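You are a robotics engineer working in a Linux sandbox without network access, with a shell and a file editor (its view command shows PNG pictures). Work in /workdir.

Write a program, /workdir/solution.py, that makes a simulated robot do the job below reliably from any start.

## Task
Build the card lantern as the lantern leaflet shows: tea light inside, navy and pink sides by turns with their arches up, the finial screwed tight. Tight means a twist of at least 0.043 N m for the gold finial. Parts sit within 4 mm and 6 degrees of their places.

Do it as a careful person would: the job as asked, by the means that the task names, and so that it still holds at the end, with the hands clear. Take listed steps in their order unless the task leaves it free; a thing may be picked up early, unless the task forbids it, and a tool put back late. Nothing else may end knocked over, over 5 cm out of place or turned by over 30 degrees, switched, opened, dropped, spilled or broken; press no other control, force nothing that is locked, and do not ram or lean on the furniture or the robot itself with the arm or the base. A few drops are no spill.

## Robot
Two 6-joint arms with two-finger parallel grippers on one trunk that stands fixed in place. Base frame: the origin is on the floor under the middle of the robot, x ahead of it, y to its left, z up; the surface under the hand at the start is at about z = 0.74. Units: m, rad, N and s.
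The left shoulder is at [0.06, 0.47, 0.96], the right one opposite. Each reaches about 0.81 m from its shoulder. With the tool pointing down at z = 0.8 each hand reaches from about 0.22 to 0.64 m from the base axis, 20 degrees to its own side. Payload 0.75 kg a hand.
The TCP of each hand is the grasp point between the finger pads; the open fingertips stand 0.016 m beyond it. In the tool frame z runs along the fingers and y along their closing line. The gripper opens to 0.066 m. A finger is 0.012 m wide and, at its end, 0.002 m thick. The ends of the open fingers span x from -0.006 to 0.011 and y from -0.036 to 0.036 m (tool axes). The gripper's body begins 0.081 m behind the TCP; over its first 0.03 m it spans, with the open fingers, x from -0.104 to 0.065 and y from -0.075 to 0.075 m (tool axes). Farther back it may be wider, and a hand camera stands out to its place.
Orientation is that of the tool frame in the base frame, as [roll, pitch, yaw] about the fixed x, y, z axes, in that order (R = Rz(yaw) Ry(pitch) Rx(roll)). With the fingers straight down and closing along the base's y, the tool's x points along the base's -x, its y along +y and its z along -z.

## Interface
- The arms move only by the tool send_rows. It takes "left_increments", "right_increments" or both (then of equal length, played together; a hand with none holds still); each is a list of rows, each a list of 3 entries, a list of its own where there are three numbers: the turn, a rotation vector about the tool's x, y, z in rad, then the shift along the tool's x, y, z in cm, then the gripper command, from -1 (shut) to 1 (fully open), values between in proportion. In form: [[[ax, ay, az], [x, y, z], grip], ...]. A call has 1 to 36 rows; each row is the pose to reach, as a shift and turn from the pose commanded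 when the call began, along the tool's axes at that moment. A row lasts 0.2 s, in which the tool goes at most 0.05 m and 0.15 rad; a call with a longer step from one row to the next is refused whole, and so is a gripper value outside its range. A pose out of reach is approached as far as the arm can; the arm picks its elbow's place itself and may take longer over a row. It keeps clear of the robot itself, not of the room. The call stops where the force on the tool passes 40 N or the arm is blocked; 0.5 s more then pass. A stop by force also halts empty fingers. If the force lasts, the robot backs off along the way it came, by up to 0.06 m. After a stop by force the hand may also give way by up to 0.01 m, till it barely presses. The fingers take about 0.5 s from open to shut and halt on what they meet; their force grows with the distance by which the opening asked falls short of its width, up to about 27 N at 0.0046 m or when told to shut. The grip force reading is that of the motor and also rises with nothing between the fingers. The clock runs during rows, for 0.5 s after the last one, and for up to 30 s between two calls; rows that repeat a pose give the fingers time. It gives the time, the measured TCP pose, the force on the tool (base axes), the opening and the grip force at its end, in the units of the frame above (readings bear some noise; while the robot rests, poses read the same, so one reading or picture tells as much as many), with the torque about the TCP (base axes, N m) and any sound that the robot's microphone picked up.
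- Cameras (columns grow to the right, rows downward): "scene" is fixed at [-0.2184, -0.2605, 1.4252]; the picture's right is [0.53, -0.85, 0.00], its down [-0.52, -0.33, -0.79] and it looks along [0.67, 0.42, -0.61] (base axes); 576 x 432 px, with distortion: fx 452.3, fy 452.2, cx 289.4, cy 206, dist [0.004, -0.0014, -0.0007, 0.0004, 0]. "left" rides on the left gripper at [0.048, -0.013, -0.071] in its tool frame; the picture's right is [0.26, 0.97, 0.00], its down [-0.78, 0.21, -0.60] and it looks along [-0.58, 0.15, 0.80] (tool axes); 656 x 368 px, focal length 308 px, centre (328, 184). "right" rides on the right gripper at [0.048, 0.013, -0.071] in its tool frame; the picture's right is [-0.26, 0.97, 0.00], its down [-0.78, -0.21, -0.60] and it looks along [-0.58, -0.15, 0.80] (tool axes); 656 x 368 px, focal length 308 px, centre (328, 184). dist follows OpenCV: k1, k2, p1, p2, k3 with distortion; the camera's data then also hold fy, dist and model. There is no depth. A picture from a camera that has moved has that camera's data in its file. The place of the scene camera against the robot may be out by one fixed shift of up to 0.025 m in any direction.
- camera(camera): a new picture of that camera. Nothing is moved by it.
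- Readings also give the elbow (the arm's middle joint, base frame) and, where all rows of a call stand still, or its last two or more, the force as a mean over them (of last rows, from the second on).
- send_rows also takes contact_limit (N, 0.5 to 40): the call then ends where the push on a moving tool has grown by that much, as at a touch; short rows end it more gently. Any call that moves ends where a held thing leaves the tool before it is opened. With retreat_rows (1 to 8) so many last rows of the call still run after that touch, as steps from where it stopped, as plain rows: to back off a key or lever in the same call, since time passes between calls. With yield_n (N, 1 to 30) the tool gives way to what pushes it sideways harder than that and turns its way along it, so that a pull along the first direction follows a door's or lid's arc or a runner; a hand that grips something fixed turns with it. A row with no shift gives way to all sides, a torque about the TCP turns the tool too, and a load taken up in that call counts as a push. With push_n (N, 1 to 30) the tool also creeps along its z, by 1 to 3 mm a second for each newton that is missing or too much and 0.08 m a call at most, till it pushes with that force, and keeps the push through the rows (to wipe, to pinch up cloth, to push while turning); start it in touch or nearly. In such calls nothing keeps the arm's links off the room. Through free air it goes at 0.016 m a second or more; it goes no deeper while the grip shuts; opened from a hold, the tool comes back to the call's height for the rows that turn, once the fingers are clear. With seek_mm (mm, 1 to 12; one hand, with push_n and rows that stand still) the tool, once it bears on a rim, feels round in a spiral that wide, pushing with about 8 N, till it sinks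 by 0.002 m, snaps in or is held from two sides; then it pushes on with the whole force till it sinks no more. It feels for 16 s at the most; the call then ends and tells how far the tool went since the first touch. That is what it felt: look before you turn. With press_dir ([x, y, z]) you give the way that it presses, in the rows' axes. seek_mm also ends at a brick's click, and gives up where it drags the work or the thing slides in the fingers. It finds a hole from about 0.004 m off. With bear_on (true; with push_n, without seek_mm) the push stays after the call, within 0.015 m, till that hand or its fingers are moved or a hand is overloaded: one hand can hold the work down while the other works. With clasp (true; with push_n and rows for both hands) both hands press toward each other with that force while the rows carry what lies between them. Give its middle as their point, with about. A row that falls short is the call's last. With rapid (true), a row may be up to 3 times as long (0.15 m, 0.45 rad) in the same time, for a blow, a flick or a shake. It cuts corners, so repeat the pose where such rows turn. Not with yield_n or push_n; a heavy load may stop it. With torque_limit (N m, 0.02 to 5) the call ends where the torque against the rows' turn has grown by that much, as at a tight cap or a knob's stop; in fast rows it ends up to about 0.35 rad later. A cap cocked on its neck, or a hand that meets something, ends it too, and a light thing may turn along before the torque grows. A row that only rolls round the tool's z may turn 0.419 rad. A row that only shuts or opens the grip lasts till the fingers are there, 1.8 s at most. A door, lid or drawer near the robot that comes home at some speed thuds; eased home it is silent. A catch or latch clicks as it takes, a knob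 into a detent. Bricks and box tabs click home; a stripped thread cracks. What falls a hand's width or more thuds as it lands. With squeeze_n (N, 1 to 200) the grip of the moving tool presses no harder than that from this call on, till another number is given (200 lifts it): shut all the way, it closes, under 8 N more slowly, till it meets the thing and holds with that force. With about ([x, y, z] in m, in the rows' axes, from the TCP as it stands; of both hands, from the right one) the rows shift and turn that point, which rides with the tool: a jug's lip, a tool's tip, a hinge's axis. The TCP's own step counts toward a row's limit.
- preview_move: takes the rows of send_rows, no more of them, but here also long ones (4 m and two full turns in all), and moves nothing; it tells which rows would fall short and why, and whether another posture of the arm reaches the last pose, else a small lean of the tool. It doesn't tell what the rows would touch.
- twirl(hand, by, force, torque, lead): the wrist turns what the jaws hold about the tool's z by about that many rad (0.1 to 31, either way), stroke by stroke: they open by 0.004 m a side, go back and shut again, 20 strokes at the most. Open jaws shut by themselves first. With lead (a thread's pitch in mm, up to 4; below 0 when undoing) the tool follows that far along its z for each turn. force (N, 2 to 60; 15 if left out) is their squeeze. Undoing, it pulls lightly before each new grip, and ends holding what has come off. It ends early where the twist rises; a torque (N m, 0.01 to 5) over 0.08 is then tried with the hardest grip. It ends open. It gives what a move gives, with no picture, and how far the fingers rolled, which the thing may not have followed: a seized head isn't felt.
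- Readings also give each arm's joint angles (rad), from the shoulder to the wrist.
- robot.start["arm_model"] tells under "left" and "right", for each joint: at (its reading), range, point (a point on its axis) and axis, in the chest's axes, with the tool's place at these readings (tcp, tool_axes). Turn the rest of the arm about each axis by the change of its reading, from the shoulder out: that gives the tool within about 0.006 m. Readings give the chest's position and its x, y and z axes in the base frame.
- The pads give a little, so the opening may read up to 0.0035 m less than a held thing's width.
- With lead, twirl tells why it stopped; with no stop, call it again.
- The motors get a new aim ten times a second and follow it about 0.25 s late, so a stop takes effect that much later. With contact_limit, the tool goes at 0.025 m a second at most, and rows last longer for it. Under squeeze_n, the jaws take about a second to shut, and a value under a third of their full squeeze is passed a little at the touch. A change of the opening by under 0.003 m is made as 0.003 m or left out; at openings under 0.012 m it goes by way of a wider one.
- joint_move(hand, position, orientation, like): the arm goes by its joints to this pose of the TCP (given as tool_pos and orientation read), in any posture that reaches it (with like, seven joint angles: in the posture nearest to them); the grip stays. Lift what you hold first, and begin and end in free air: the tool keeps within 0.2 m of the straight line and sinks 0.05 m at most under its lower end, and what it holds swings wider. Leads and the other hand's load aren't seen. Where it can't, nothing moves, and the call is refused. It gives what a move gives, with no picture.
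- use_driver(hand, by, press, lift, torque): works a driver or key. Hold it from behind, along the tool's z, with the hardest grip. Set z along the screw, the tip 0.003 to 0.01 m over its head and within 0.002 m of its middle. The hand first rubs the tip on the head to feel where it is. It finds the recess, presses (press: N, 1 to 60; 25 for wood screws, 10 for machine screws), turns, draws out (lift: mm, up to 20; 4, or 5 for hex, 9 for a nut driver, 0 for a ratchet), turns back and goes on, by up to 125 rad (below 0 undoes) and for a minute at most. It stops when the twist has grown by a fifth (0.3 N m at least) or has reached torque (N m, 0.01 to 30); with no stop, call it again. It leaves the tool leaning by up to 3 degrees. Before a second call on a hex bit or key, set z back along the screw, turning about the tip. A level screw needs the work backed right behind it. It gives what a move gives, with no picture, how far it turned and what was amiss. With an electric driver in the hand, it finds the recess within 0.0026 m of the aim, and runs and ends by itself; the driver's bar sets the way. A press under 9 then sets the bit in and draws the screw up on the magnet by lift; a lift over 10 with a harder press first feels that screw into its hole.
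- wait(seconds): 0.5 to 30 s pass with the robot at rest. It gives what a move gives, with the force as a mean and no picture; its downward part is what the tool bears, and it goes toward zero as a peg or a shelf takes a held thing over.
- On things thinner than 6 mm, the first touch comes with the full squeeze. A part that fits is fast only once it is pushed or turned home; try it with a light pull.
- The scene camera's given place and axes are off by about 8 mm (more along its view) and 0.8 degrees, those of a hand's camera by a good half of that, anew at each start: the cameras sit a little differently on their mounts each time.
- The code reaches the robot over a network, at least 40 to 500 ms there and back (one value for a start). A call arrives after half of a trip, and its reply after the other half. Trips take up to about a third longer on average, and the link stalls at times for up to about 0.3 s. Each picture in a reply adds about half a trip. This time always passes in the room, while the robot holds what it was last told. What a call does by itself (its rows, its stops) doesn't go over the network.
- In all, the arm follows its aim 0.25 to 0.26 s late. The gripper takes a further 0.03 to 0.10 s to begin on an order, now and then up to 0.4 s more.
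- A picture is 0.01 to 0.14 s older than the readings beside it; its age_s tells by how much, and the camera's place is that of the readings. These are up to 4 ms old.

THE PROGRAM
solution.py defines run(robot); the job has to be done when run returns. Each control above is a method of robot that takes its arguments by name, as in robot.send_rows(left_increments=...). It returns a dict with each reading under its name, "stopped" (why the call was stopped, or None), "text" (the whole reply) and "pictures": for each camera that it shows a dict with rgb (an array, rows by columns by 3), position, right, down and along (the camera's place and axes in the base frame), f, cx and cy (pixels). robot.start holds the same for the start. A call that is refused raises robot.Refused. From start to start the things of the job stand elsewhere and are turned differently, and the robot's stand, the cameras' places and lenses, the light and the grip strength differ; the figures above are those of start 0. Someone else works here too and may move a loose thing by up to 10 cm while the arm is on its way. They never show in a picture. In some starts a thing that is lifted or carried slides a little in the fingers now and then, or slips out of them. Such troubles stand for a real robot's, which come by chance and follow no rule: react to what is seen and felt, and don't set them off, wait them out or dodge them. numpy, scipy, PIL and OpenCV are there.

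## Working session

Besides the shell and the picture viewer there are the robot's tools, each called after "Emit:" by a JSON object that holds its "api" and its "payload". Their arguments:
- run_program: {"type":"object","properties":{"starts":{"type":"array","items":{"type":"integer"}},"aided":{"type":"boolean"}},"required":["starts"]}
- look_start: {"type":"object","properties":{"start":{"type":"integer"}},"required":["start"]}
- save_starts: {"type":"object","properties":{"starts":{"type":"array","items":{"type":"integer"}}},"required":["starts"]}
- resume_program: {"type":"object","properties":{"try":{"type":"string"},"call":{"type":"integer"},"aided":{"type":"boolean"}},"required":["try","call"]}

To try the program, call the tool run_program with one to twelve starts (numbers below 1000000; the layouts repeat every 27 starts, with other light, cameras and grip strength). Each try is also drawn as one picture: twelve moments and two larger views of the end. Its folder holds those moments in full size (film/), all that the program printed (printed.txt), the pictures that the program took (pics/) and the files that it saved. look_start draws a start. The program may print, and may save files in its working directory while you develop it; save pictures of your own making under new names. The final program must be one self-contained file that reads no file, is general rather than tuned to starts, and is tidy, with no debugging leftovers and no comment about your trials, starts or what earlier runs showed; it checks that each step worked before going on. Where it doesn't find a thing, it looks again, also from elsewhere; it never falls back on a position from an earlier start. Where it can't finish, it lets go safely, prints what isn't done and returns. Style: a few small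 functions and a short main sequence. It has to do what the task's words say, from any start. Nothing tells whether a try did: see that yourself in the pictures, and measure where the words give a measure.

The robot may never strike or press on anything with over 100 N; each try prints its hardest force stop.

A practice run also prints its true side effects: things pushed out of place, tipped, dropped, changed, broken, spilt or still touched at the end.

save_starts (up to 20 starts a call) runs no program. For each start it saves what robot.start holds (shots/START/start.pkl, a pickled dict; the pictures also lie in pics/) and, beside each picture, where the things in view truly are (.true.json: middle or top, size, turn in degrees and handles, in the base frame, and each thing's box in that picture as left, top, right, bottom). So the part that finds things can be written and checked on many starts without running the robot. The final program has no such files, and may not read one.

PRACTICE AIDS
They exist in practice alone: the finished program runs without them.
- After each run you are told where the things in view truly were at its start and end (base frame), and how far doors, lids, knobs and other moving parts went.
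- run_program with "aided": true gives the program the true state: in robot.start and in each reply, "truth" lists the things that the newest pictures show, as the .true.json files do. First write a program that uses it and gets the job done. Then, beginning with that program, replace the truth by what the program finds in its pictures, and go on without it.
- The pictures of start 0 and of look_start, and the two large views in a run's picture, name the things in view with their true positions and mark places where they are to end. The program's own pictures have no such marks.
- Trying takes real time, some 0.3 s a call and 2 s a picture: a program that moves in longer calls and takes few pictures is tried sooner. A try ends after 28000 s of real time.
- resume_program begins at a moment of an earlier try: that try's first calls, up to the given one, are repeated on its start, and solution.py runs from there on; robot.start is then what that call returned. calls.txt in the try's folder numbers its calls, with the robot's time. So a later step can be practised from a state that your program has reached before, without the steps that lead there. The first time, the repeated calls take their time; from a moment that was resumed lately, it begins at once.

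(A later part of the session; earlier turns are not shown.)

```bash
cd /workdir && ls && wc -l src/*.py dev/*.py && cat mk.py && cat src/1_geometry.py src/2_parts.py
```

```text
dev
mk.py
pics
runs
shots
solution.py
src
start0
   182 src/1_geometry.py
   139 src/2_parts.py
   304 src/3_vision.py
   150 src/4_arm.py
   144 src/5_plan.py
   198 src/6_hands.py
    80 src/7_steps.py
    10 dev/a1.py
    16 dev/a10.py
    17 dev/a11.py
     9 dev/a12.py
    18 dev/a2.py
    18 dev/a3.py
    34 dev/a4.py
    11 dev/a5.py
    32 dev/a6.py
    14 dev/a7.py
    18 dev/a8.py
    16 dev/a9.py
    23 dev/c1.py
    27 dev/c2.py
     9 dev/c3.py
    12 dev/c4.py
     7 dev/c5.py
    36 dev/c6.py
    12 dev/c7.py
  1199 dev/core.py
    10 dev/crop.py
    28 dev/e0.py
    67 dev/e1.py
    36 dev/e2.py
    14 dev/e3.py
    25 dev/e4.py
    59 dev/e5.py
    83 dev/e6.py
    54 dev/e7.py
    42 dev/e8.py
    13 dev/f1.py
    70 dev/geo.py
    59 dev/geo2.py
    32 dev/geo3.py
    75 dev/harness.py
    10 dev/jp.py
    10 dev/ld.py
    64 dev/lib0.py
    12 dev/mont.py
    23 dev/plt.py
     9 dev/sheet.py
    13 dev/show.py
    11 dev/syn.py
    31 dev/t1.py
     8 dev/t2.py
    16 dev/t3.py
    24 dev/t4.py
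    16 dev/t5.py
    11 dev/t6.py
    17 dev/t7.py
     5 dev/t8.py
    11 dev/t9.py
    16 dev/tr.py
    83 dev/v0.py
    14 dev/zo.py
    18 dev/zoom.py
  3824 total
import sys,glob
src=''.join(open(f).read() for f in sorted(glob.glob('/workdir/src/[0-9]*.py')))
open('/workdir/dev/core.py','w').write(src+'\ndef trace(*a): pass\n')
if len(sys.argv)>1:
    if sys.argv[1]=='final':
        import re
        open('/workdir/solution.py','w').write(re.sub(r'(?m)^ *trace\(.*\n','',src).rstrip()+'\n')
    else:
        open('/workdir/solution.py','w').write(src+'\n'+''.join(open(f).read() for f in ['/workdir/dev/harness.py']+sys.argv[1:]))
"""Builds the card lantern with two arms.

Both hand cameras match edge models of the parts, and one Kalman filter keeps
the poses of all things together with the errors of the arms and cameras.
Lengths are in mm, poses are 4 x 4 matrices.
"""
from itertools import product

import cv2
import numpy as np
from scipy.ndimage import gaussian_filter1d
from scipy.spatial.transform import Rotation

EYE = np.eye(4)
DEG = np.pi / 180
RNG = np.random.default_rng(0)


class Trouble(Exception):
    """A step did not work."""


# ---------------------------------------------------------------- geometry

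def shift(x=0., y=0., z=0.):
    return np.array([[1, 0, 0, x], [0, 1, 0, y], [0, 0, 1, z], [0, 0, 0, 1.]])


def rx(a):
    c, s = np.cos(a), np.sin(a)
    return np.array([[1, 0, 0, 0], [0, c, -s, 0], [0, s, c, 0], [0, 0, 0, 1]])


def ry(a):
    c, s = np.cos(a), np.sin(a)
    return np.array([[c, 0, s, 0], [0, 1, 0, 0], [-s, 0, c, 0], [0, 0, 0, 1]])


def rz(a):
    c, s = np.cos(a), np.sin(a)
    return np.array([[c, -s, 0, 0], [s, c, 0, 0], [0, 0, 1, 0], [0, 0, 0, 1]])


def frame(axes, origin):
    u, _, v = np.linalg.svd(axes)
    T = shift(*origin)
    T[:3, :3] = u @ v
    return T


def inv(T):
    out = shift(*(-T[:3, 3] @ T[:3, :3]))
    out[:3, :3] = T[:3, :3].T
    return out


def apply(T, points):
    return np.asarray(points) @ T[:3, :3].T + T[:3, 3]


def twist(v):
    """The pose for a shift v[:3] and a rotation vector v[3:]."""
    T = shift(*v[:3])
    T[:3, :3] = cv2.Rodrigues(np.array(v[3:], float))[0]
    return T


def untwist(T):
    return np.concatenate([T[:3, 3], Rotation.from_matrix(T[:3, :3]).as_rotvec()])


def norm(v):
    return np.linalg.norm(v, axis=-1)


def unit(v):
    return v / (norm(v)[..., None] + 1e-12)


def lever(points):
    """How points move with a small twist: an array of 3 x 6 matrices."""
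    axes = np.broadcast_to(np.eye(3), (len(points), 3, 3))
    return np.concatenate([axes, np.cross(axes, points[:, None]).swapaxes(1, 2)], 2)


def ngon(radius, n, phase=0.):
    a = phase * DEG + 2 * np.pi * np.arange(n) / n
    return radius * np.c_[np.cos(a), np.sin(a)]


def hexagon(radius):
    return ngon(radius, 6, 30)


def rect(x0, x1, y0, y1):
    return np.array([[x0, y0], [x1, y0], [x1, y1], [x0, y1]], float)


def trigon(face, corner):
    """A triangle with cut corners, by the distances of its faces and corner flats."""
    half = (corner - face / 2) / np.sin(60 * DEG)
    return np.vstack([[[face, -half], [face, half]] @ rz(120 * DEG * k)[:2, :2].T for k in range(3)])


class Shape:
    """Edges to find in pictures, and convex solids that hide things or are in the way.

    An edge holds its two ends, the normals of its two faces, whether it shows
    only as an outline, and its slack: how far the real edge may lie off it.
    The solids have points on their edges and core points, which show the colour.
    """

    def __init__(self, colour=None):
        self.colour, self.edges, self.solids = colour, np.zeros((0, 14)), []
        self.points, self.core = np.zeros((0, 3)), np.zeros((0, 3))

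    def add(self, a, b, n1, n2, smooth, slack):
        one = np.ones((len(a), 1))
        self.edges = np.r_[self.edges, np.c_[a, b, n1 * one, n2 * one, smooth * one[:, 0], slack * one]]

    def lines(self, corners, T, slack, closed=True):
        """Lines on the face that lies in the x-y plane of T."""
        a = apply(T, np.c_[corners, np.zeros(len(corners))])
        ends = (a, np.roll(a, -1, 0)) if closed else (a[::2], a[1::2])
        self.add(*ends, T[:3, 2], T[:3, 2], False, slack)
        return self

    def loft(self, sections, T=EYE, slack=None, skip=(), solid=True):
        """A body through sections (outline, height); without slack it has no edges to find."""
        rings = [apply(T, np.c_[p, np.full(len(p), z)]) for p, z in sections]
        ends = [np.roll(r, -1, 0) for r in rings]
        sides = [unit(np.cross(ends[k] - rings[k] + ends[k + 1] - rings[k + 1], rings[k + 1] - rings[k]))
                 for k in range(len(rings) - 1)]
        up = np.tile(T[:3, 2], (len(rings[0]), 1))
        faces = [-up, *sides, up]
        around = [(rings[k], ends[k], faces[k], faces[k + 1]) for k in range(len(rings))]
        along = [(rings[k], rings[k + 1], np.roll(n, 1, 0), n) for k, n in enumerate(sides)]
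        for k, (a, b, n1, n2) in enumerate(around + along):
            if slack is not None and k not in skip:
                self.add(a, b, n1, n2, (n1 * n2).sum(1) > 0.9, slack)
            if solid and (k < len(rings) or len(a) < 12):
                steps = np.linspace(0, 1, int(norm(b - a).max() / 6) + 2)[:-1, None, None]
                points = (a + steps * (b - a)).reshape(-1, 3)
                self.points = np.r_[self.points, points]
                self.core = np.r_[self.core, 0.85 * points[::3] + 0.15 * np.vstack(rings).mean(0)]
        if solid:
            n, p = np.vstack([*sides, -up[0], up[0]]), np.vstack([*rings[:-1], rings[0][0], rings[-1][0]])
            self.solids.append(np.c_[n, -(n * p).sum(1)])
        return self

    def prism(self, outline, z0, z1, T=EYE, slack=None, **kw):
        return self.loft([(outline, z0), (outline, z1)], T, slack, **kw)


class Bulk:
    """The solids of several shapes at their poses."""

    def __init__(self, placed):
        solids = [s @ back for shape, T in placed for back in [inv(T)] for s in shape.solids]
        self.planes = np.vstack(solids).astype('f')
        self.starts = np.cumsum([0] + [len(s) for s in solids[:-1]])
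        self.points = np.vstack([apply(T, shape.points) for shape, T in placed])

    def heights(self, points):
        return self.planes[:, :3] @ points.T.astype('f') + self.planes[:, 3:]

    def distance(self, points):
        return np.maximum.reduceat(self.heights(points), self.starts).min(0)

    def gap(self, other):
        def near(a, b):
            close = ((a.points > b.points.min(0) - 40) & (a.points < b.points.max(0) + 40)).all(1)
            return b.distance(a.points[close]).min(initial=40)
        return min(near(self, other), near(other, self))

    def hides(self, points, eye):
        a, b = self.heights(eye[None]) + 0.3, self.heights(points) + 0.3
        t = a / (a - b + np.float32(1e-9))
        enter = np.maximum.reduceat(np.where(a > 0, np.where(b > 0, 2, t), 0), self.starts)
        leave = np.minimum.reduceat(np.where((a <= 0) & (b > 0), t, 1), self.starts)
        return (enter < leave).any(0)


# ------------------------------------------------- the kit and the robot's body

GREEN, WOOD, WHITE, NAVY, PINK, GOLD, BLACK = range(7)
PALETTE = np.array([[0, 0, 0], [.32, -.14, .2], [.23, .05, .2], [.13, .55, -.7], [.6, .16, -.4], [.4, -.6, -.35],
                    [.2, .08, -1.2]])
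PLINTH_TOP, POST_LENGTH, CARD_HEIGHT, BOSS_TOP, STUD_TOP = 18., 121., 100., 52.5, 60.
SOCKETS = [rz((30 + 60 * k) * DEG) @ shift(52) for k in range(6)]
SIDES = [rz(60 * k * DEG) @ shift(45.03, 0, PLINTH_TOP) for k in range(6)]
STAND = [shift(x, y) @ rz(np.pi) for x in (17, 75) for y in (160, 212, 264)]
RACK = [shift(x, y) for x in (13, 79) for y in (-130, -206, -282)]
RING_REST = shift(-117, 205, 9)
MAT = rect(-215, 125, -317, 317)


def plinth_shape():
    s = Shape(WOOD).prism(hexagon(70), 0, PLINTH_TOP, slack=0.05, skip=[0])
    for T in SOCKETS:
        s.lines(trigon(5.8, 8.8), T @ shift(z=PLINTH_TOP), 0.05)
    return s.lines(ngon(19.6, 32), shift(z=PLINTH_TOP), 0.1)


def board_shape():
    """The board with all that is fixed on it; its origin is under the plinth's middle."""
    s = Shape().prism(rect(-1, 93.2, 142, 282), 0, 18, slack=0.2, skip=[0])
    for T in RACK:
        s.prism(rect(-8.5, 8.5, -19, 19), 0, 16, T)
    for y in (-330, 317):
        s.prism(rect(-215, 125, y, y + 13), 0, 14)
    return s.lines([[125, -300], [125, 300], [-215, -300], [-215, 300]], EYE, 1., closed=False)


def post_shape():
    s = Shape(WHITE).prism(trigon(5.5, 8.5), 0, POST_LENGTH, slack=0.05)
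    for k in range(3):
        s.lines([[z, y] for y in (-1.2, 1.2) for z in (0, -POST_LENGTH)],
                rz(120 * DEG * k) @ shift(5.5) @ ry(90 * DEG), 0.1, closed=False)
    return s


def card_shape():
    s = Shape().prism(rect(-1, 1, -23, 23), 0, CARD_HEIGHT, slack=0.05)
    s.edges[:, 12] = True
    window = np.r_[[[-15, 11], [15, 11]], ngon(15, 16)[:9] + [0, 72]]
    for face in (90, 270):
        s.lines(window, rz(face * DEG) @ rx(90 * DEG) @ shift(z=0.8), 0.15)
    return s


def ring_shape():
    s = Shape(WOOD).prism(hexagon(68), 0, 7, slack=0.05, solid=False).lines(hexagon(34), shift(z=7), 0.05)
    for k, T in enumerate(SOCKETS):
        s.lines(trigon(6.07, 9.07), T @ shift(z=7), 0.05)
        s.prism(np.array([[29.4, -17], [58.9, -34], [58.9, 34], [29.4, 17]]), 0, 7, rz(60 * DEG * k))
    return s


def roof_shape():
    s = Shape(NAVY).loft([(hexagon(70.8), 6.9), (hexagon(70.8), 8.8), (hexagon(14.9), 38.7)], slack=0.15, skip=[2, 3, 4])
    s.prism(hexagon(14.9), 38.7, BOSS_TOP, slack=0.1).prism(ngon(2.9, 12), BOSS_TOP, STUD_TOP, slack=0.2)
    for k in range(6):
        s.lines([[x, y] for y in (-1, 1) for x in (2, 61)], rz((30 + 60 * k) * DEG) @ shift(14.9, 0, 39) @ ry(28.1 * DEG),
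                0.3, closed=False)
    return s.prism(hexagon(33), 0, 6.9)


def tea_light_shape():
    return Shape(WHITE).prism(ngon(18.5, 32), 0, 17.5, slack=0.2).prism(ngon(4, 6), 17.5, 36)


def finial_shape():
    profile = (9.2, 3.6), (11, 7.5), (11, 14.3), (9.05, 19.2), (4.8, 21.3), (0.5, 22.1)
    s = Shape(GOLD).loft([(ngon(r, 20), z) for r, z in profile], slack=0.15, skip=[5])
    return s.prism(ngon(7.8, 20), 0, 3.6, slack=0.15, skip=[1])


BOARD, PLINTH, POST, CARD, RING = board_shape(), plinth_shape(), post_shape(), card_shape(), ring_shape()
ROOF, TEA_LIGHT, FINIAL = roof_shape(), tea_light_shape(), finial_shape()
ROOM = Shape().prism(rect(-260, 400, -600, 700), -60, 0).loft(
    [(rect(185, 400, -500, 600), 0), (rect(260, 400, -500, 600), 350)])
ROOM.points = ROOM.points[:1]

FINGER = Shape().loft([(rect(-27, 27, 0, 28), -80), (rect(-19, 19, 0, 23), -40)]).loft(
    [(rect(-19, 19, 0, 23), -40), (rect(-5.5, 5.5, 0, 2), 16)])
PALM = Shape().prism(rect(-22, 22, -75, 75), -108, -75).prism(rect(-30, 24, -28, 28), -225, -80)
PALM.prism(rect(-104, -25, -32, 32), -137, -92).prism(rect(20, 65, -25, 25), -97, -74)
LINK = Shape().prism(rect(-30, 30, -35, 35), -20, 300)
HAND_CAMERA = {side: frame([[.25573 * s, -.77551, -.57722], [.96675, .20508 * s, .15277 * s], [0, -.59709, .80217]],
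                           [48.12, -12.72 * s, -70.74]) for side, s in (('left', 1), ('right', -1))}


def hand_parts(tool, opening):
    return [(PALM, tool), (FINGER, tool @ shift(y=opening / 2)), (FINGER, tool @ rz(np.pi) @ shift(y=opening / 2))]


class Chain:
    """The kinematics of one arm."""

    LOW = np.array([-3., -1.8, 0.35, -3., -1.8, -3.])
    HIGH = np.array([3., 1.21, 3., 3., 2.15, 3.])
    SOFTNESS = np.array([7, 7, 4, 30, 9, 50])
    ELBOW, FOREARM, HAND = np.array([59.55, 0, 300]), 300., 199.7

    def __init__(self, shoulder):
        self.shoulder = shoulder

    def links(self, q):
        upper = shift(*self.shoulder) @ rz(q[0]) @ ry(q[1])
        fore = upper @ shift(*self.ELBOW) @ ry(q[2])
        return upper, fore, fore @ shift(z=self.FOREARM) @ rz(q[3]) @ ry(q[4]) @ rz(q[5]) @ shift(z=self.HAND)

    def tool(self, q):
        return self.links(q)[2]

    def solve(self, T, near):
        """The joint angles for a tool pose that are nearest to `near`, or None."""
        w = T[:3, 3] - self.HAND * T[:3, 2] - self.shoulder
        a, b, lean = norm(self.ELBOW), self.FOREARM, np.arctan2(self.ELBOW[0], self.ELBOW[2])
        cos = (w @ w - a * a - b * b) / (2 * a * b)
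        if cos > 1:
            return None
        bend, pan = np.arccos(max(cos, -1)), np.arctan2(w[1], w[0])
        rise = np.arctan2(np.hypot(w[0], w[1]), w[2]) - np.arctan2(b * np.sin(bend), a + b * np.cos(bend))
        M = (rz(pan) @ ry(rise + bend)).T @ T
        q = np.array([pan, rise - lean, bend + lean, np.arctan2(M[1, 2], M[0, 2]),
                      np.arccos(np.clip(M[2, 2], -1, 1)), np.arctan2(M[2, 1], -M[2, 0])])
        both = (np.array([q, q * [1, 1, 1, 1, -1, 1] + [0, 0, 0, np.pi, 0, np.pi]]) + np.pi) % (2 * np.pi) - np.pi
        return both[np.abs(both - near).sum(1).argmin()]

    def sag(self, q):
        """How far gravity pulls each joint off its command."""
        elbow = (self.ELBOW[0] * np.cos(q[1]) + self.ELBOW[2] * np.sin(q[1])) / 1000
        s, c = np.sin(q[1] + q[2]), np.cos(q[1] + q[2])
        hand = s * np.cos(q[4]) + c * np.cos(q[3]) * np.sin(q[4])
        fore = 3.31 * s + 0.74 * hand
        roll = -0.74 * s * np.sin(q[3]) * np.sin(q[4])
        pitch = 0.74 * (c * np.sin(q[4]) + s * np.cos(q[3]) * np.cos(q[4]))
        return np.array([0, 3.05 * (fore + 19.1 * elbow), 1.75 * fore, 20 * roll, 2 + 4 * pitch, 0]) / 1000
```

```bash
cd /workdir && cat src/3_vision.py
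```

```text
# ------------------------------------------------------------------ estimation

class World:
    """A Kalman filter over the poses of the things and the errors of the arms and cameras."""

    def __init__(self):
        self.x, self.P = np.zeros(0), np.zeros((0, 0))
        self.things, self.arms, self.board, self.plinth = [], [], None, None

    def states(self, sigmas):
        index = len(self.x) + np.arange(len(sigmas))
        self.x, self.P = np.pad(self.x, (0, len(index))), np.pad(self.P, (0, len(index)))
        self.loosen(index, sigmas)
        return index

    def loosen(self, index, sigmas, keep=0.):
        """Forgets all but the share `keep` of these states and adds the doubt `sigmas`."""
        self.P = self.P.copy()
        self.x[index] *= keep
        self.P[index] *= keep
        self.P[:, index] *= keep
        self.P[index, index] += np.square(sigmas)

    def relative(self, a, b):
        """The pose of b in a, and how it changes with the states."""
        A, B = a.pose(self.x), b.pose(self.x)
        T, J = inv(A) @ B, np.zeros((6, len(self.x)))
        in_a, in_b = set(a.depends()), set(b.depends())
        for i in in_a | in_b:
            x = self.x.copy()
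            x[i] += 1e-5
            D = inv(T) @ inv(a.pose(x) if i in in_a else A) @ (b.pose(x) if i in in_b else B) / 1e-5
            J[:, i] = *D[:3, 3], D[2, 1], D[0, 2], D[1, 0]
        return T, J

    def covariance(self, a, b):
        J = self.relative(a, b)[1]
        return J @ self.P @ J.T

    def gain(self, J, H, P):
        return P @ J.T @ np.linalg.inv(np.eye(6) + H @ J @ P @ J.T)

    def fuse(self, a, b, seen, H, pull):
        """Takes in a pose of b in a, with the curvature H and the slope `pull` of its likelihood."""
        prior = self.x
        for _ in range(3):
            T, J = self.relative(a, b)
            K = self.gain(J, H, self.P)
            self.x = prior + K @ (pull + H @ (untwist(inv(T) @ seen) + J @ (self.x - prior)))
        self.P = self.P - K @ H @ J @ self.P
        self.P = (self.P + self.P.T) / 2

    def placed(self, without=()):
        return [(t.shape, t.pose()) for t in self.things if t not in without]


def doubt(mm, degrees):
    return np.r_[np.broadcast_to(mm, 3), np.broadcast_to(degrees, 3) * DEG]


class Node:
    """A frame with an uncertain pose in its parent's frame."""

    def __init__(self, world, parent, rest, sigmas):
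        self.world, self.parent, self.rest, self.index = world, parent, rest, world.states(sigmas)

    def depends(self):
        return [*self.index, *(self.parent.depends() if self.parent else [])]

    def local(self, x=None):
        return self.rest @ twist((self.world.x if x is None else x)[self.index])

    def pose(self, x=None):
        return (self.parent.pose(x) if self.parent else EYE) @ self.local(x)

    def attach(self, parent, rest, sigmas):
        self.parent, self.rest = parent, rest
        self.world.loosen(self.index, sigmas)


class Thing(Node):
    def __init__(self, world, name, shape, parent, rest, sigmas):
        super().__init__(world, parent, rest, sigmas)
        self.name, self.shape = name, shape
        world.things.append(self)

    def leeway(self):
        """The states by which it can slide, in the fingers or on the board, and how far."""
        if self.parent is self.world.board:
            return self.index, doubt([7, 7, 0], [0, 0, 6])
        return next(((arm.pads.index, doubt([5, 0.2, 5], [1, 6, 1])) for arm in self.world.arms if arm.held is self), None)

    def turn(self, R):
        """Turns the thing's frame by one of its symmetries."""
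        world, A = self.world, np.kron(np.eye(2), R[:3, :3].T)
        self.rest, world.x[self.index] = self.rest @ R, A @ world.x[self.index]
        world.P[self.index] = A @ world.P[self.index]
        world.P[:, self.index] = world.P[:, self.index] @ A.T


class Lens:
    """Projects the edges of shapes into a camera's picture."""

    def __init__(self, focal, centre, size):
        self.focal, self.centre, self.size = focal, np.array(centre) - 0.5, np.array(size)

    def project(self, points):
        return self.focal * points[..., :2] / np.maximum(points[..., 2:], 1) + self.centre

    def samples(self, shape, T, step=3.):
        """Points on the edges that face the camera: (edge, point, pixel, normal in the picture)."""
        a, b, n1, n2 = np.split(shape.edges[:, :12], 4, 1)
        view = inv(T)[:3, 3] - (a + b) / 2
        front1, front2 = (view * n1).sum(1) > 0, (view * n2).sum(1) > 0
        A, B = apply(T, a), apply(T, b)
        length = np.clip(norm(self.project(A) - self.project(B)), 1e-3, 600)
        shown = np.where(shape.edges[:, 12] > 0, front1 != front2, front1 | front2) & (length > 1.5)
        count = shown * np.clip((length - 3) // step, 1, 120 // step).astype(int)
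        edge = np.repeat(np.arange(len(a)), count)
        rank = np.arange(len(edge)) - np.repeat(np.cumsum(count) - count, count)
        t = 0.5 + ((rank + 0.5) / count[edge] - 0.5) * np.maximum(1 - 3 / length[edge], 0)
        points = a[edge] + (b - a)[edge] * t[:, None]
        seen = apply(T, points)
        pixels = self.project(seen)
        along = unit(self.project(seen + 1e-3 * (B - A)[edge]) - pixels)
        keep = (seen[:, 2] > 20) & (pixels > 4).all(1) & (pixels < self.size - 5).all(1)
        return edge[keep], points[keep], pixels[keep], along[keep, ::-1] * [-1, 1]

    def flow(self, T, points):
        """How the pixels of points move with a small twist of their thing."""
        p = apply(T, points)
        slope = np.concatenate([np.broadcast_to(np.eye(2), (len(p), 2, 2)), -p[:, :2, None] / p[:, 2:, None]], 2)
        return self.focal / p[:, 2:, None] * slope @ T[:3, :3] @ lever(points)

    def visible(self, shape, T, others, step=3.):
        """The samples that neither the shape itself nor `others` (in the camera's frame) hide."""
        found = self.samples(shape, T, step)
        points, eye = apply(T, found[1]), np.zeros(3)
        keep = ~Bulk([(shape, T)]).hides(points, eye)
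        keep[keep] = ~others.hides(points[keep], eye)
        return [v[keep] for v in found]

    def weights(self, shape, T, edge, points, pixels, normals):
        """The weight of each sample: none where edges crowd, and little for each of many on one edge."""
        apart = pixels[:, None] - pixels
        across, along = (apart * normals[:, None]).sum(2), (apart * normals[:, None, ::-1] * [1, -1]).sum(2)
        crowded = ((np.abs(across) < 2.2) & (np.abs(along) < 2) & (np.abs(normals @ normals.T) > 0.98)
                   & (edge[:, None] != edge)).any(1)
        bias = 0.1 ** 2 + (shape.edges[edge, 13] * self.focal / apply(T, points)[:, 2]) ** 2
        return np.where(crowded, 0.03, 1) / (0.2 ** 2 + bias * np.bincount(edge)[edge])


def colours(rgb):
    """Names the colour of each pixel; the palette holds log(r / g), log(b / g) and log(g) against the mat's."""
    r, g, b = np.log(cv2.GaussianBlur(rgb, (0, 0), 0.8) + 6).transpose(2, 0, 1)
    tint, mat = np.dstack([r - g, b - g, g]), (2 * g - r - b > 0.15) & (r - b < 0.2) & (g > 4)
    tint -= np.median(tint[mat], 0) if mat.sum() > 2000 else (-0.15, -0.1, 4.9)
    return norm((tint[:, :, None] - PALETTE) * [1, 1, 0.2]).argmin(2)


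class Picture:
    """One picture, in which the things' edges are found and their poses measured."""

    def __init__(self, camera, data):
        rgb, focal, centre = np.ascontiguousarray(data['rgb']), data['f'], (data['cx'], data['cy'])
        if 'dist' in data:
            given = np.array([[focal, 0, centre[0]], [0, data['fy'], centre[1]], [0, 0, 1]])
            wanted = np.array([[focal, 0, centre[0]], [0, focal, centre[1]], [0, 0, 1]])
            rgb = cv2.undistort(rgb, given, np.array(data['dist']), None, wanted)
        self.camera, self.world, self.rgb = camera, camera.world, rgb.astype('f')
        self.lens = Lens(focal, centre, rgb.shape[1::-1])
        self.linear = 200 * (self.rgb / 200) ** 2.2
        soft = cv2.GaussianBlur(self.rgb, (0, 0), 0.8)
        gx, gy = cv2.Sobel(soft, -1, 1, 0) / 8, cv2.Sobel(soft, -1, 0, 1) / 8
        xx, xy, yy = (gx * gx).sum(2), (gx * gy).sum(2), (gy * gy).sum(2)
        strength, angle = np.sqrt(xx + yy), np.arctan2(2 * xy, xx - yy)
        strength = strength ** 2 / (strength ** 2 + 7 ** 2)
        self.oriented = np.dstack([strength * np.exp(4 * np.cos(angle - k * np.pi / 4) - 4) for k in range(8)]).astype('f')
        self.blurred, self.colours = {}, np.pad(colours(self.rgb), 1, constant_values=BLACK)

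    def pixels(self, points):
        """The rows and columns of points in the padded map of colours."""
        u = np.clip(self.lens.project(apply(inv(self.camera.pose()), points)) + 1.5, 0, self.lens.size + 1).astype(int)
        return u[..., 1], u[..., 0]

    def shows(self, thing):
        """The colours where the thing should be in view."""
        points = apply(thing.pose(), thing.shape.core)
        found = self.colours[self.pixels(points)]
        return found[(found != BLACK) & ~self.others(thing).hides(apply(inv(self.camera.pose()), points), np.zeros(3))]

    def spot(self, thing, height=0.):
        """Searches the mat for a patch of the thing's colour and size and sets it there; tells whether it did."""
        board, shape, free = self.world.board, thing.shape, self.colours.astype('uint8')
        for other, T in self.world.placed([thing, board]):
            cv2.fillConvexPoly(free, cv2.convexHull(np.c_[self.pixels(apply(T, other.points))[::-1]].astype('i')), BLACK)
        size = norm(shape.points[:, :2]).max()
        places = np.mgrid[-225:126:4, -310:311:4, 0:1].reshape(3, -1).T + [0, 0, height]
        core, rim = [free[self.pixels(apply(board.pose(), places[:, None] + p))]
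                     for p in (shape.core[::2], np.c_[ngon(size + 5, 24), np.full(24, 8)])]
        score = (np.where(core == shape.colour, 1, -0.5 * (core != BLACK)).mean(1)
                 + 0.4 * np.where(rim == GREEN, 1, -1 * (rim == shape.colour)).mean(1))
        trace(' spot', thing.name, '%.2f' % score.max(), places[score.argmax()])
        if score.max() > 0.7:
            thing.attach(board, shift(*places[score.argmax()]), doubt([4 + size / 10] * 2 + [0.2], [0.2, 0.2, 17]))
        return score.max() > 0.7

    def evidence(self, pixels, normals, blur):
        """How much of an edge of the right direction lies near these pixels."""
        if blur not in self.blurred:
            near = cv2.GaussianBlur(self.oriented, (0, 0), blur)
            self.blurred[blur] = np.pad(np.sqrt(near * (0.6 + blur) / 1.6), ((1, 1), (1, 1), (0, 0)))
        way = np.round(np.arctan2(normals[:, 1], normals[:, 0]) * 8 / np.pi).astype(int) % 8
        u = np.clip(pixels + 1.5, 0, self.lens.size + 1).astype(int)
        return self.blurred[blur][u[..., 1], u[..., 0], way]

    def offsets(self, pixels, normals, reach):
        """How far along each normal the nearest clear edge lies; nan where there is none."""
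        s = np.arange(-reach - 2, reach + 2.1, 0.5)
        line = pixels[:, None] + normals[:, None] * s[:, None]
        side = normals[:, None, ::-1] * [1, -1]
        profile = sum(cv2.remap(self.linear, (line + k * side).astype('f'), None, cv2.INTER_CUBIC) for k in (-1, 0, 1)) / 3
        g = 2 * norm(gaussian_filter1d(profile, 1.2, axis=1, order=1))
        contrast = (g / np.sqrt(np.maximum(norm(profile), 4)))[:, 1:-1]
        a, b, c = g[:, :-2], g[:, 1:-1], g[:, 2:]
        at = s[1:-1] + 0.25 * np.clip((a - c) / np.minimum(a - 2 * b + c, -1e-6), -2, 2)
        score = ((b > a) & (b >= c) & (contrast > 0.3) & (np.abs(at) <= reach)) \
            * np.sqrt(np.minimum(contrast, 2)) * np.exp(-(at / reach) ** 2)
        best = score.argmax(1)[:, None]
        return np.where(score.max(1) > 0, np.take_along_axis(at, best, 1)[:, 0], np.nan)

    def search(self, shape, T, S, others):
        """Likely poses within the doubt S round T, by annealing a swarm on the edge evidence."""
        _, points, pixels, normals = self.lens.visible(shape, T, others)
        if len(points) < 12:
            return []
        some = RNG.permutation(len(points))[:250]
        points, normals, root = points[some], normals[some], np.linalg.cholesky(S + 1e-12 * np.eye(6))
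        _, spread, axes = np.linalg.svd((normals[:, None] @ self.lens.flow(T, points))[:, 0] @ root, full_matrices=False)
        spread, root = spread / np.sqrt(len(points)), root @ axes.T
        if norm(spread) < 0.7:
            return [T]
        swarm = RNG.normal(size=(1500, 6)) * 1.3
        for blur in [b for b in (8, 8, 4, 4, 2, 2) if b < 0.6 * norm(spread)] + [1, 1, 0.5]:
            moves = swarm @ root.T
            turned = points.astype('f') @ (T[:3, :3] @ Rotation.from_rotvec(moves[:, 3:]).as_matrix()).swapaxes(1, 2).astype('f')
            pixels = self.lens.project(turned + apply(T, moves[:, :3])[:, None].astype('f'))
            score = self.evidence(pixels, normals, blur).mean(1) - 0.003 * (swarm ** 2).sum(1)
            best = swarm[np.argsort(-score)[:50]]
            jitter = RNG.normal(size=(1000, 6)) * np.minimum(0.6 * blur / (spread + 1e-9), 0.5)
            swarm = np.r_[best, np.tile(best, (20, 1)) + jitter]
        picks = [best[0]]
        for pick in best:
            if len(picks) < 3 and min(norm((pick - p) * spread) for p in picks) > 1.5:
                picks.append(pick)
        return [T @ twist(root @ p) for p in picks]

    def refine(self, shape, T, expected, S, others):
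        """Fits the edges closely: (share of them found, pose, curvature and slope of the likelihood)."""
        stiff = np.linalg.inv(S + 1e-12 * np.eye(6))
        for reach in (3.5, 2.5, 2):
            edge, points, pixels, normals = self.lens.visible(shape, T, others)
            if len(points) < 12:
                return 0, T, None, None
            found = self.offsets(pixels, normals, reach)
            weight = self.lens.weights(shape, T, edge, points, pixels, normals) * np.isfinite(found)
            aims = pixels + np.nan_to_num(found)[:, None] * normals
            for _ in range(3):
                miss = ((aims - self.lens.project(apply(T, points))) * normals).sum(1)
                J = (normals[:, None] @ self.lens.flow(T, points))[:, 0]
                WJ = J.T * weight / (1 + (miss / (0.3 * reach - 0.25)) ** 2)
                step = np.linalg.solve(WJ @ J + stiff, WJ @ miss + stiff @ untwist(inv(T) @ expected))
                T = T @ twist(step)
        good = np.isfinite(found) * np.exp(-(miss / 0.8) ** 2)
        return good.mean(), T, WJ @ J, WJ @ (miss - J @ step)

    def others(self, thing):
        placed = self.world.placed([thing]) + [part for arm in self.world.arms for part in arm.parts()]
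        back = inv(self.camera.pose())
        return Bulk([(shape, back @ T) for shape, T in placed])

    def fit(self, thing):
        T, J = self.world.relative(self.camera, thing)
        S, others = J @ self.world.P @ J.T, self.others(thing)
        fits = [self.refine(thing.shape, start, T, S, others) for start in self.search(thing.shape, T, S, others)]
        share, *fit = max(fits, key=lambda f: f[0], default=[0])
        trace('fit', self, thing, share, T, S, fit)
        return share, fit

    def measure(self, thing, least=0.5):
        """Measures the thing's pose, which may also have slid unnoticed; tells whether it was seen."""
        world, (share, fit) = self.world, self.fit(thing)
        if 0 < share < 0.75 and thing.leeway():
            before = world.P
            world.loosen(*thing.leeway(), 1)
            wider = self.fit(thing)
            if wider[0] > max(share + 0.1, least + 0.1):
                share, fit = wider
            else:
                world.P = before
        if share >= least:
            world.fuse(self.camera, thing, *fit)
        return share >= least
```

```bash
cd /workdir && cat src/4_arm.py src/5_plan.py
```

```text
# ------------------------------------------------------------------------ arms

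class Arm(Node):
    """One arm. As a node it is the true tool frame, which lies off the readings."""

    def __init__(self, world, robot, side):
        super().__init__(world, None, EYE, doubt(0.5, 0.12))
        self.robot, self.side, self.sign = robot, side, 1 if side == 'left' else -1
        self.chain = Chain(1000 * np.array(robot.start['chest position']) + [60, 470 * self.sign, 0])
        self.offset, self.flex = world.states([2 * DEG] * 6), world.states([1.] * 4)
        self.camera = Node(world, self, HAND_CAMERA[side], doubt(4, 0.5))
        self.pads = Node(world, self, EYE, doubt(0, 0))
        self.q, self.held, self.exact = None, None, False
        self.way, self.trim = np.ones(6), np.zeros((2, 6))
        self.read(robot.start)
        self.command, self.grip = self.chain.tool(self.q - self.chain.sag(self.q)), self.opening / 33 - 1
        world.arms.append(self)

    def read(self, reply):
        turn = Rotation.from_euler('xyz', reply[self.side + '_orientation']).as_matrix()
        rough = np.array(reply[self.side + '_joint angles'])[[0, 1, 3, 4, 5, 6]] * self.mirror()
        q = self.chain.solve(frame(turn, 1000 * np.array(reply[self.side + '_tool_pos'])), rough)
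        q = rough if q is None or np.abs(q - rough).max() > 0.03 else q
        if self.q is not None:
            keep = np.exp(-0.005 - norm(q - self.q))
            self.world.loosen(self.index, doubt(0.5, 0.12) * np.sqrt(1 - keep ** 2), keep)
        self.q, self.opening = q, 1000 * reply[self.side + '_opening']

    def mirror(self):
        return np.array([-self.sign, 1, 1, -self.sign, 1, -self.sign])

    def depends(self):
        return [*self.index, *self.offset, *self.flex]

    def error(self, q, x):
        return x[self.offset] + self.chain.sag(q) * [0, *x[self.flex], 0]

    def pose(self, x=None, q=None):
        x, q = self.world.x if x is None else x, self.q if q is None else q
        return self.chain.tool(q + self.error(q, x)) @ self.local(x)

    def parts(self, q=None, opening=None):
        q = self.q if q is None else q
        upper, fore, tool = self.chain.links(q + self.error(q, self.world.x))
        return hand_parts(tool @ self.local(), self.opening if opening is None else opening) + [(LINK, upper), (LINK, fore)]

    def reach(self, T, near=None):
        """The readings at which the tool truly is at T, or None."""
        q = self.chain.solve(T @ inv(self.local()), np.array([0, 0, 0, 0, 1, 0]) if near is None else near)
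        if q is None:
            return None
        q = q - self.error(q, self.world.x)
        return q if (q > Chain.LOW).all() and (q < Chain.HIGH).all() else None

    def line(self, start, end, near, step=8.):
        """Joint angles along the straight way between two tool poses, or None."""
        move, path = untwist(inv(start) @ end), [near]
        count = int(max(norm(move[:3]) / step, norm(move[3:]) / 0.06)) + 1
        for k in range(1, count + 1):
            q = self.reach(start @ twist(move * k / count), path[-1])
            if q is None or np.abs(q - path[-1]).max() > 0.45:
                return None
            path.append(q)
        return path[1:]

    def take(self, reply):
        for arm in self.world.arms:
            arm.read(reply)
        trace('reply', self, reply)
        return reply

    def send(self, commands, **options):
        """Plays commanded tool poses as rows."""
        poses = [self.command]
        for T in commands:
            start, move = poses[-1], untwist(inv(poses[-1]) @ T)
            count = int(max(norm(move[:3]) / 48, norm(move[3:]) / 0.149)) + 1
            poses += [start @ twist(move * (k + 1) / count) for k in range(count)]
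        for k in range(1, len(poses), 36):
            moves = [untwist(inv(self.command) @ T).round(7) for T in poses[k:k + 36]]
            rows = [[m[3:].tolist(), (m[:3] / 10).tolist(), float(self.grip)] for m in moves]
            reply = self.take(self.robot.send_rows(**{self.side + '_increments': rows}, **options))
            self.command = poses[k:k + 36][-1]
            if reply['stopped'] or 'push_n' in options or any('out of reach' in key for key in reply):
                self.command, self.exact = self.chain.tool(self.q - self.chain.sag(self.q)), False
                break
        return reply

    def aim(self, q):
        """The command that takes the arm to q against gravity and friction."""
        sag = self.chain.sag(q)
        friction = np.array([2.5, 8 + 340 * abs(sag[1]), 6, 3, 2.5, 3]) / 1000
        return self.chain.tool(q - sag + self.trim[0] + (friction + self.trim[1]) * self.way)

    def drive(self, path, free=True, **options):
        """Follows joint angles, a row each. In free air, what it misses by trims the next moves."""
        rows, furthest = [], self.q
        for q, ahead in zip(path, [*path[2:], path[-1], path[-1]]):
            back = (furthest - ahead) * self.way > 0.002
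            self.way = np.where(back, -self.way, self.way)
            furthest = np.where((ahead - furthest) * self.way > 0, ahead, furthest)
            rows.append(self.aim(q))
        reply = self.send(rows, **options)
        if free and not reply['stopped']:
            error = np.clip(path[-1] - self.q, -0.02, 0.02)
            self.trim = np.clip(self.trim + [0.35 * error, 0.3 * error * self.way], -0.02, 0.02)
        return reply

    def go(self, T, step=8., **options):
        """Moves the tool straight to T."""
        path = self.line(self.pose(), T, self.q, step)
        if path is None:
            raise Trouble(f'the {self.side} arm cannot reach its aim')
        return self.drive(path, **options)

    def exert(self, q, point, force):
        """How far to command the joints beyond q for a force (N) at a point of the tool frame."""
        J = np.array([apply(self.chain.tool(q + d), point) - apply(self.chain.tool(q), point) for d in 1e-5 * np.eye(6)])
        return Chain.SOFTNESS * (J @ force) / 10

    def hold(self):
        """The pose of the held thing in the tool frame."""
        return self.pads.local() @ self.held.local()

    def miss(self, T, points):
        return norm(apply(self.pose(), points) - apply(T, points)).max()

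    def settle(self, T, within=1.2, points=((0, 0, 0),), tries=4):
        """Moves to T and corrects until the points (tool frame) are that near their places."""
        for _ in range(tries):
            if self.miss(T, points) < within:
                break
            self.go(T)

    def jump(self, q):
        """Goes by the joints, which also makes the commanded pose known again."""
        self.command, self.exact, self.trim = self.chain.tool(q - self.chain.sag(q)), True, 0 * self.trim
        self.take(self.robot.joint_move(
            hand=self.side, position=(self.command[:3, 3] / 1000).tolist(),
            orientation=Rotation.from_matrix(self.command[:3, :3]).as_euler('xyz').tolist(),
            like=np.insert(q * self.mirror(), 2, 0).tolist()))

    def fingers(self, opening, **options):
        self.grip = float(np.clip(opening / 33 - 1, -1, 1))
        return self.send([self.command] * 2, **options)

    def picture(self):
        return Picture(self.camera, self.robot.camera(camera=self.side)['pictures'][self.side])


# -------------------------------------------------------------------- planning

def pointing(azimuth, tilt):
    """A tool with a level closing line, leaning from straight down toward an azimuth (degrees)."""
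    return rz(azimuth * DEG) @ ry((180 - tilt) * DEG)


def partner(arm):
    return next(a for a in arm.world.arms if a is not arm)


def load(arm, tool):
    return [(arm.held.shape, tool @ arm.hold())] if arm.held else []


def body(arm, q, opening=None):
    return Bulk(arm.parts(q, opening) + load(arm, arm.pose(q=q)))


def surroundings(arm, without=(), other=True):
    """All that the arm must keep clear of."""
    world, mate = arm.world, partner(arm)
    placed = world.placed([arm.held, *without] + ([] if other else [mate.held]))
    return Bulk(placed + [(ROOM, world.board.pose())] + (mate.parts() if other else []))


def strain(q):
    """How awkward a posture is: a stretched elbow, a straight wrist, joints near their ends."""
    if q is None:
        return np.inf
    over = [q[1] - 1.05, 0.9 - q[2], 0.5 - abs(q[4]), q[4] - 1.85, abs(q[3]) - 2, abs(q[5]) - 2]
    return np.maximum(over, 0) ** 2 @ [300, 12, 16, 60, 3, 3]


def between(arm, a, b, step):
    count = int(np.abs(b - a) @ [550, 550, 450, 200, 250, 100] / step / 1.5) + 1
    return [a + (b - a) * k / count for k in range(1, count + 1)]


def route(arm, goal, margin=25.):
    """Joint angles to pass on a free way to the goal, or None."""
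    room = surroundings(arm)
    ends = [(arm.pose(q=q)[:3, 3], room.gap(body(arm, q))) for q in (arm.q, goal)]

    def free(a, b):
        for q in sorted(between(arm, a, b, 14), key=lambda _: RNG.random()):
            at = arm.pose(q=q)[:3, 3]
            if room.gap(body(arm, q)) < min(margin, *(0.7 * gap - 1 + 0.1 * norm(at - p) for p, gap in ends)):
                return False
        return True

    def exits(q):
        T, found = arm.pose(q=q), [q]
        back = unit((arm.chain.shoulder - T[:3, 3]) * [1, 1, 0])
        for up, far in ((60, 0), (50, 50), (130, 0), (130, 60), (20, 120), (130, 130), (220, 130)):
            via = arm.reach(shift(*(far * back + [0, 0, up])) @ T, q)
            if via is not None and np.abs(via - q).max() < 1.5 and free(q, via):
                found.append(via)
        return found

    def length(way):
        return np.abs(np.diff(way, axis=0) * [3, 3, 2, 1, 1, 0.5]).max(1).sum()

    if free(arm.q, goal):
        return [goal]
    pairs = sorted(product(exits(arm.q), exits(goal)), key=lambda p: length([arm.q, *p, goal]))
    for middle in ([], [home(arm)]):
        for a, b in pairs:
            way = [a, *middle, b]
            if all(free(p, q) for p, q in zip(way, way[1:])):
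                return [q for p, q in zip([arm.q, *way], [*way, goal]) if q is not p]
    return None


def home(arm):
    return arm.reach(shift(330, 330 * arm.sign, 1050) @ pointing(-25 * arm.sign, 15))


def travel(arm, goal, make_room=True):
    """Takes the arm through free air to these joint angles; the other one gives way if it has to."""
    if goal is None:
        raise Trouble(f'the {arm.side} arm cannot reach its aim')
    if not arm.exact:
        arm.jump(arm.q)
    crowded = Bulk(partner(arm).parts()).gap(body(arm, goal)) < 30
    way = None if crowded and make_room else route(arm, goal)
    if way is None and make_room:
        travel(partner(arm), home(partner(arm)), False)
        way = route(arm, goal)
    if way is None:
        raise Trouble(f'no free way for the {arm.side} arm')
    trace('route', arm, way)
    arm.trim *= 0.3
    path = [q for a, b in zip([arm.q, *way], way) for q in [*between(arm, a, b, 36), b]]
    if arm.drive(path[:-1])['stopped']:
        raise Trouble(f'the {arm.side} arm was stopped on its way')
    if np.abs(arm.q - goal).max() > 0.3:
        arm.jump(goal)


def information(lens, T, shape, others):
    """What a picture would tell about the pose of a shape at T."""
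    found = lens.visible(shape, T, others, 6.)
    if len(found[0]) < 10:
        return np.zeros((6, 6))
    J = (found[3][:, None] @ lens.flow(T, found[1]))[:, 0]
    return J.T * lens.weights(shape, T, *found) @ J


def views(arm, focus, clear):
    """Free postures from which the arm's camera looks at a point."""
    room, camera = surroundings(arm), HAND_CAMERA[arm.side]
    for azimuth, tilt, distance, low in product(range(-100, 101, 20), (-10, 5, 20, 35, 50), (170, 230, 310), (0, 0.35)):
        ray = distance * unit(np.array([0, -low, 1]))
        T = shift(*focus) @ pointing(azimuth - 30 * arm.sign, tilt) @ shift(*-apply(camera, ray))
        q = arm.reach(T)
        if q is not None and strain(q) < 1.5:
            hand = body(arm, q, 66)
            if room.gap(hand) > 20 and (clear is None or clear.gap(hand) > 20):
                yield q


def station(arm, things, clear=None, elsewhere=False):
    """Takes the open hand to where its camera tells most about these things against the plinth."""
    world, lens = arm.world, Lens(308, (328, 184), (656, 368))
    focus = np.mean([apply(t.pose(), t.shape.points).mean(0) for t in things], 0)
    targets = [(t, lever(t.shape.points[::5]), world.covariance(world.plinth, t)) for t in things]
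    targets.append((world.plinth, lever(apply(inv(world.plinth.pose()), [focus])), np.diag(doubt(1, 0.3) ** 2)))
    rest = {t: world.placed([t]) + partner(arm).parts() for t, _, _ in targets}

    def outlook(q):
        back, own, spread = inv(arm.pose(q=q) @ arm.camera.local()), arm.parts(q, 66), 0
        for t, L, S in targets:
            H = information(lens, back @ t.pose(), t.shape, Bulk([(s, back @ T) for s, T in rest[t] + own]))
            spread += np.sqrt(np.einsum('nij,jk,nik->', L, np.linalg.solve(np.eye(6) + S @ H, S), L) / len(L))
        return spread * (1 + 0.1 * norm(q - arm.q) + 0.1 * strain(q))

    if arm.grip < 1:
        arm.fingers(66)
    for q in sorted((q for q in views(arm, focus, clear) if not elsewhere or norm(q - arm.q) > 0.5), key=outlook):
        if route(arm, q):
            trace('station', arm.side, q, outlook(q))
            return travel(arm, q, False)
```

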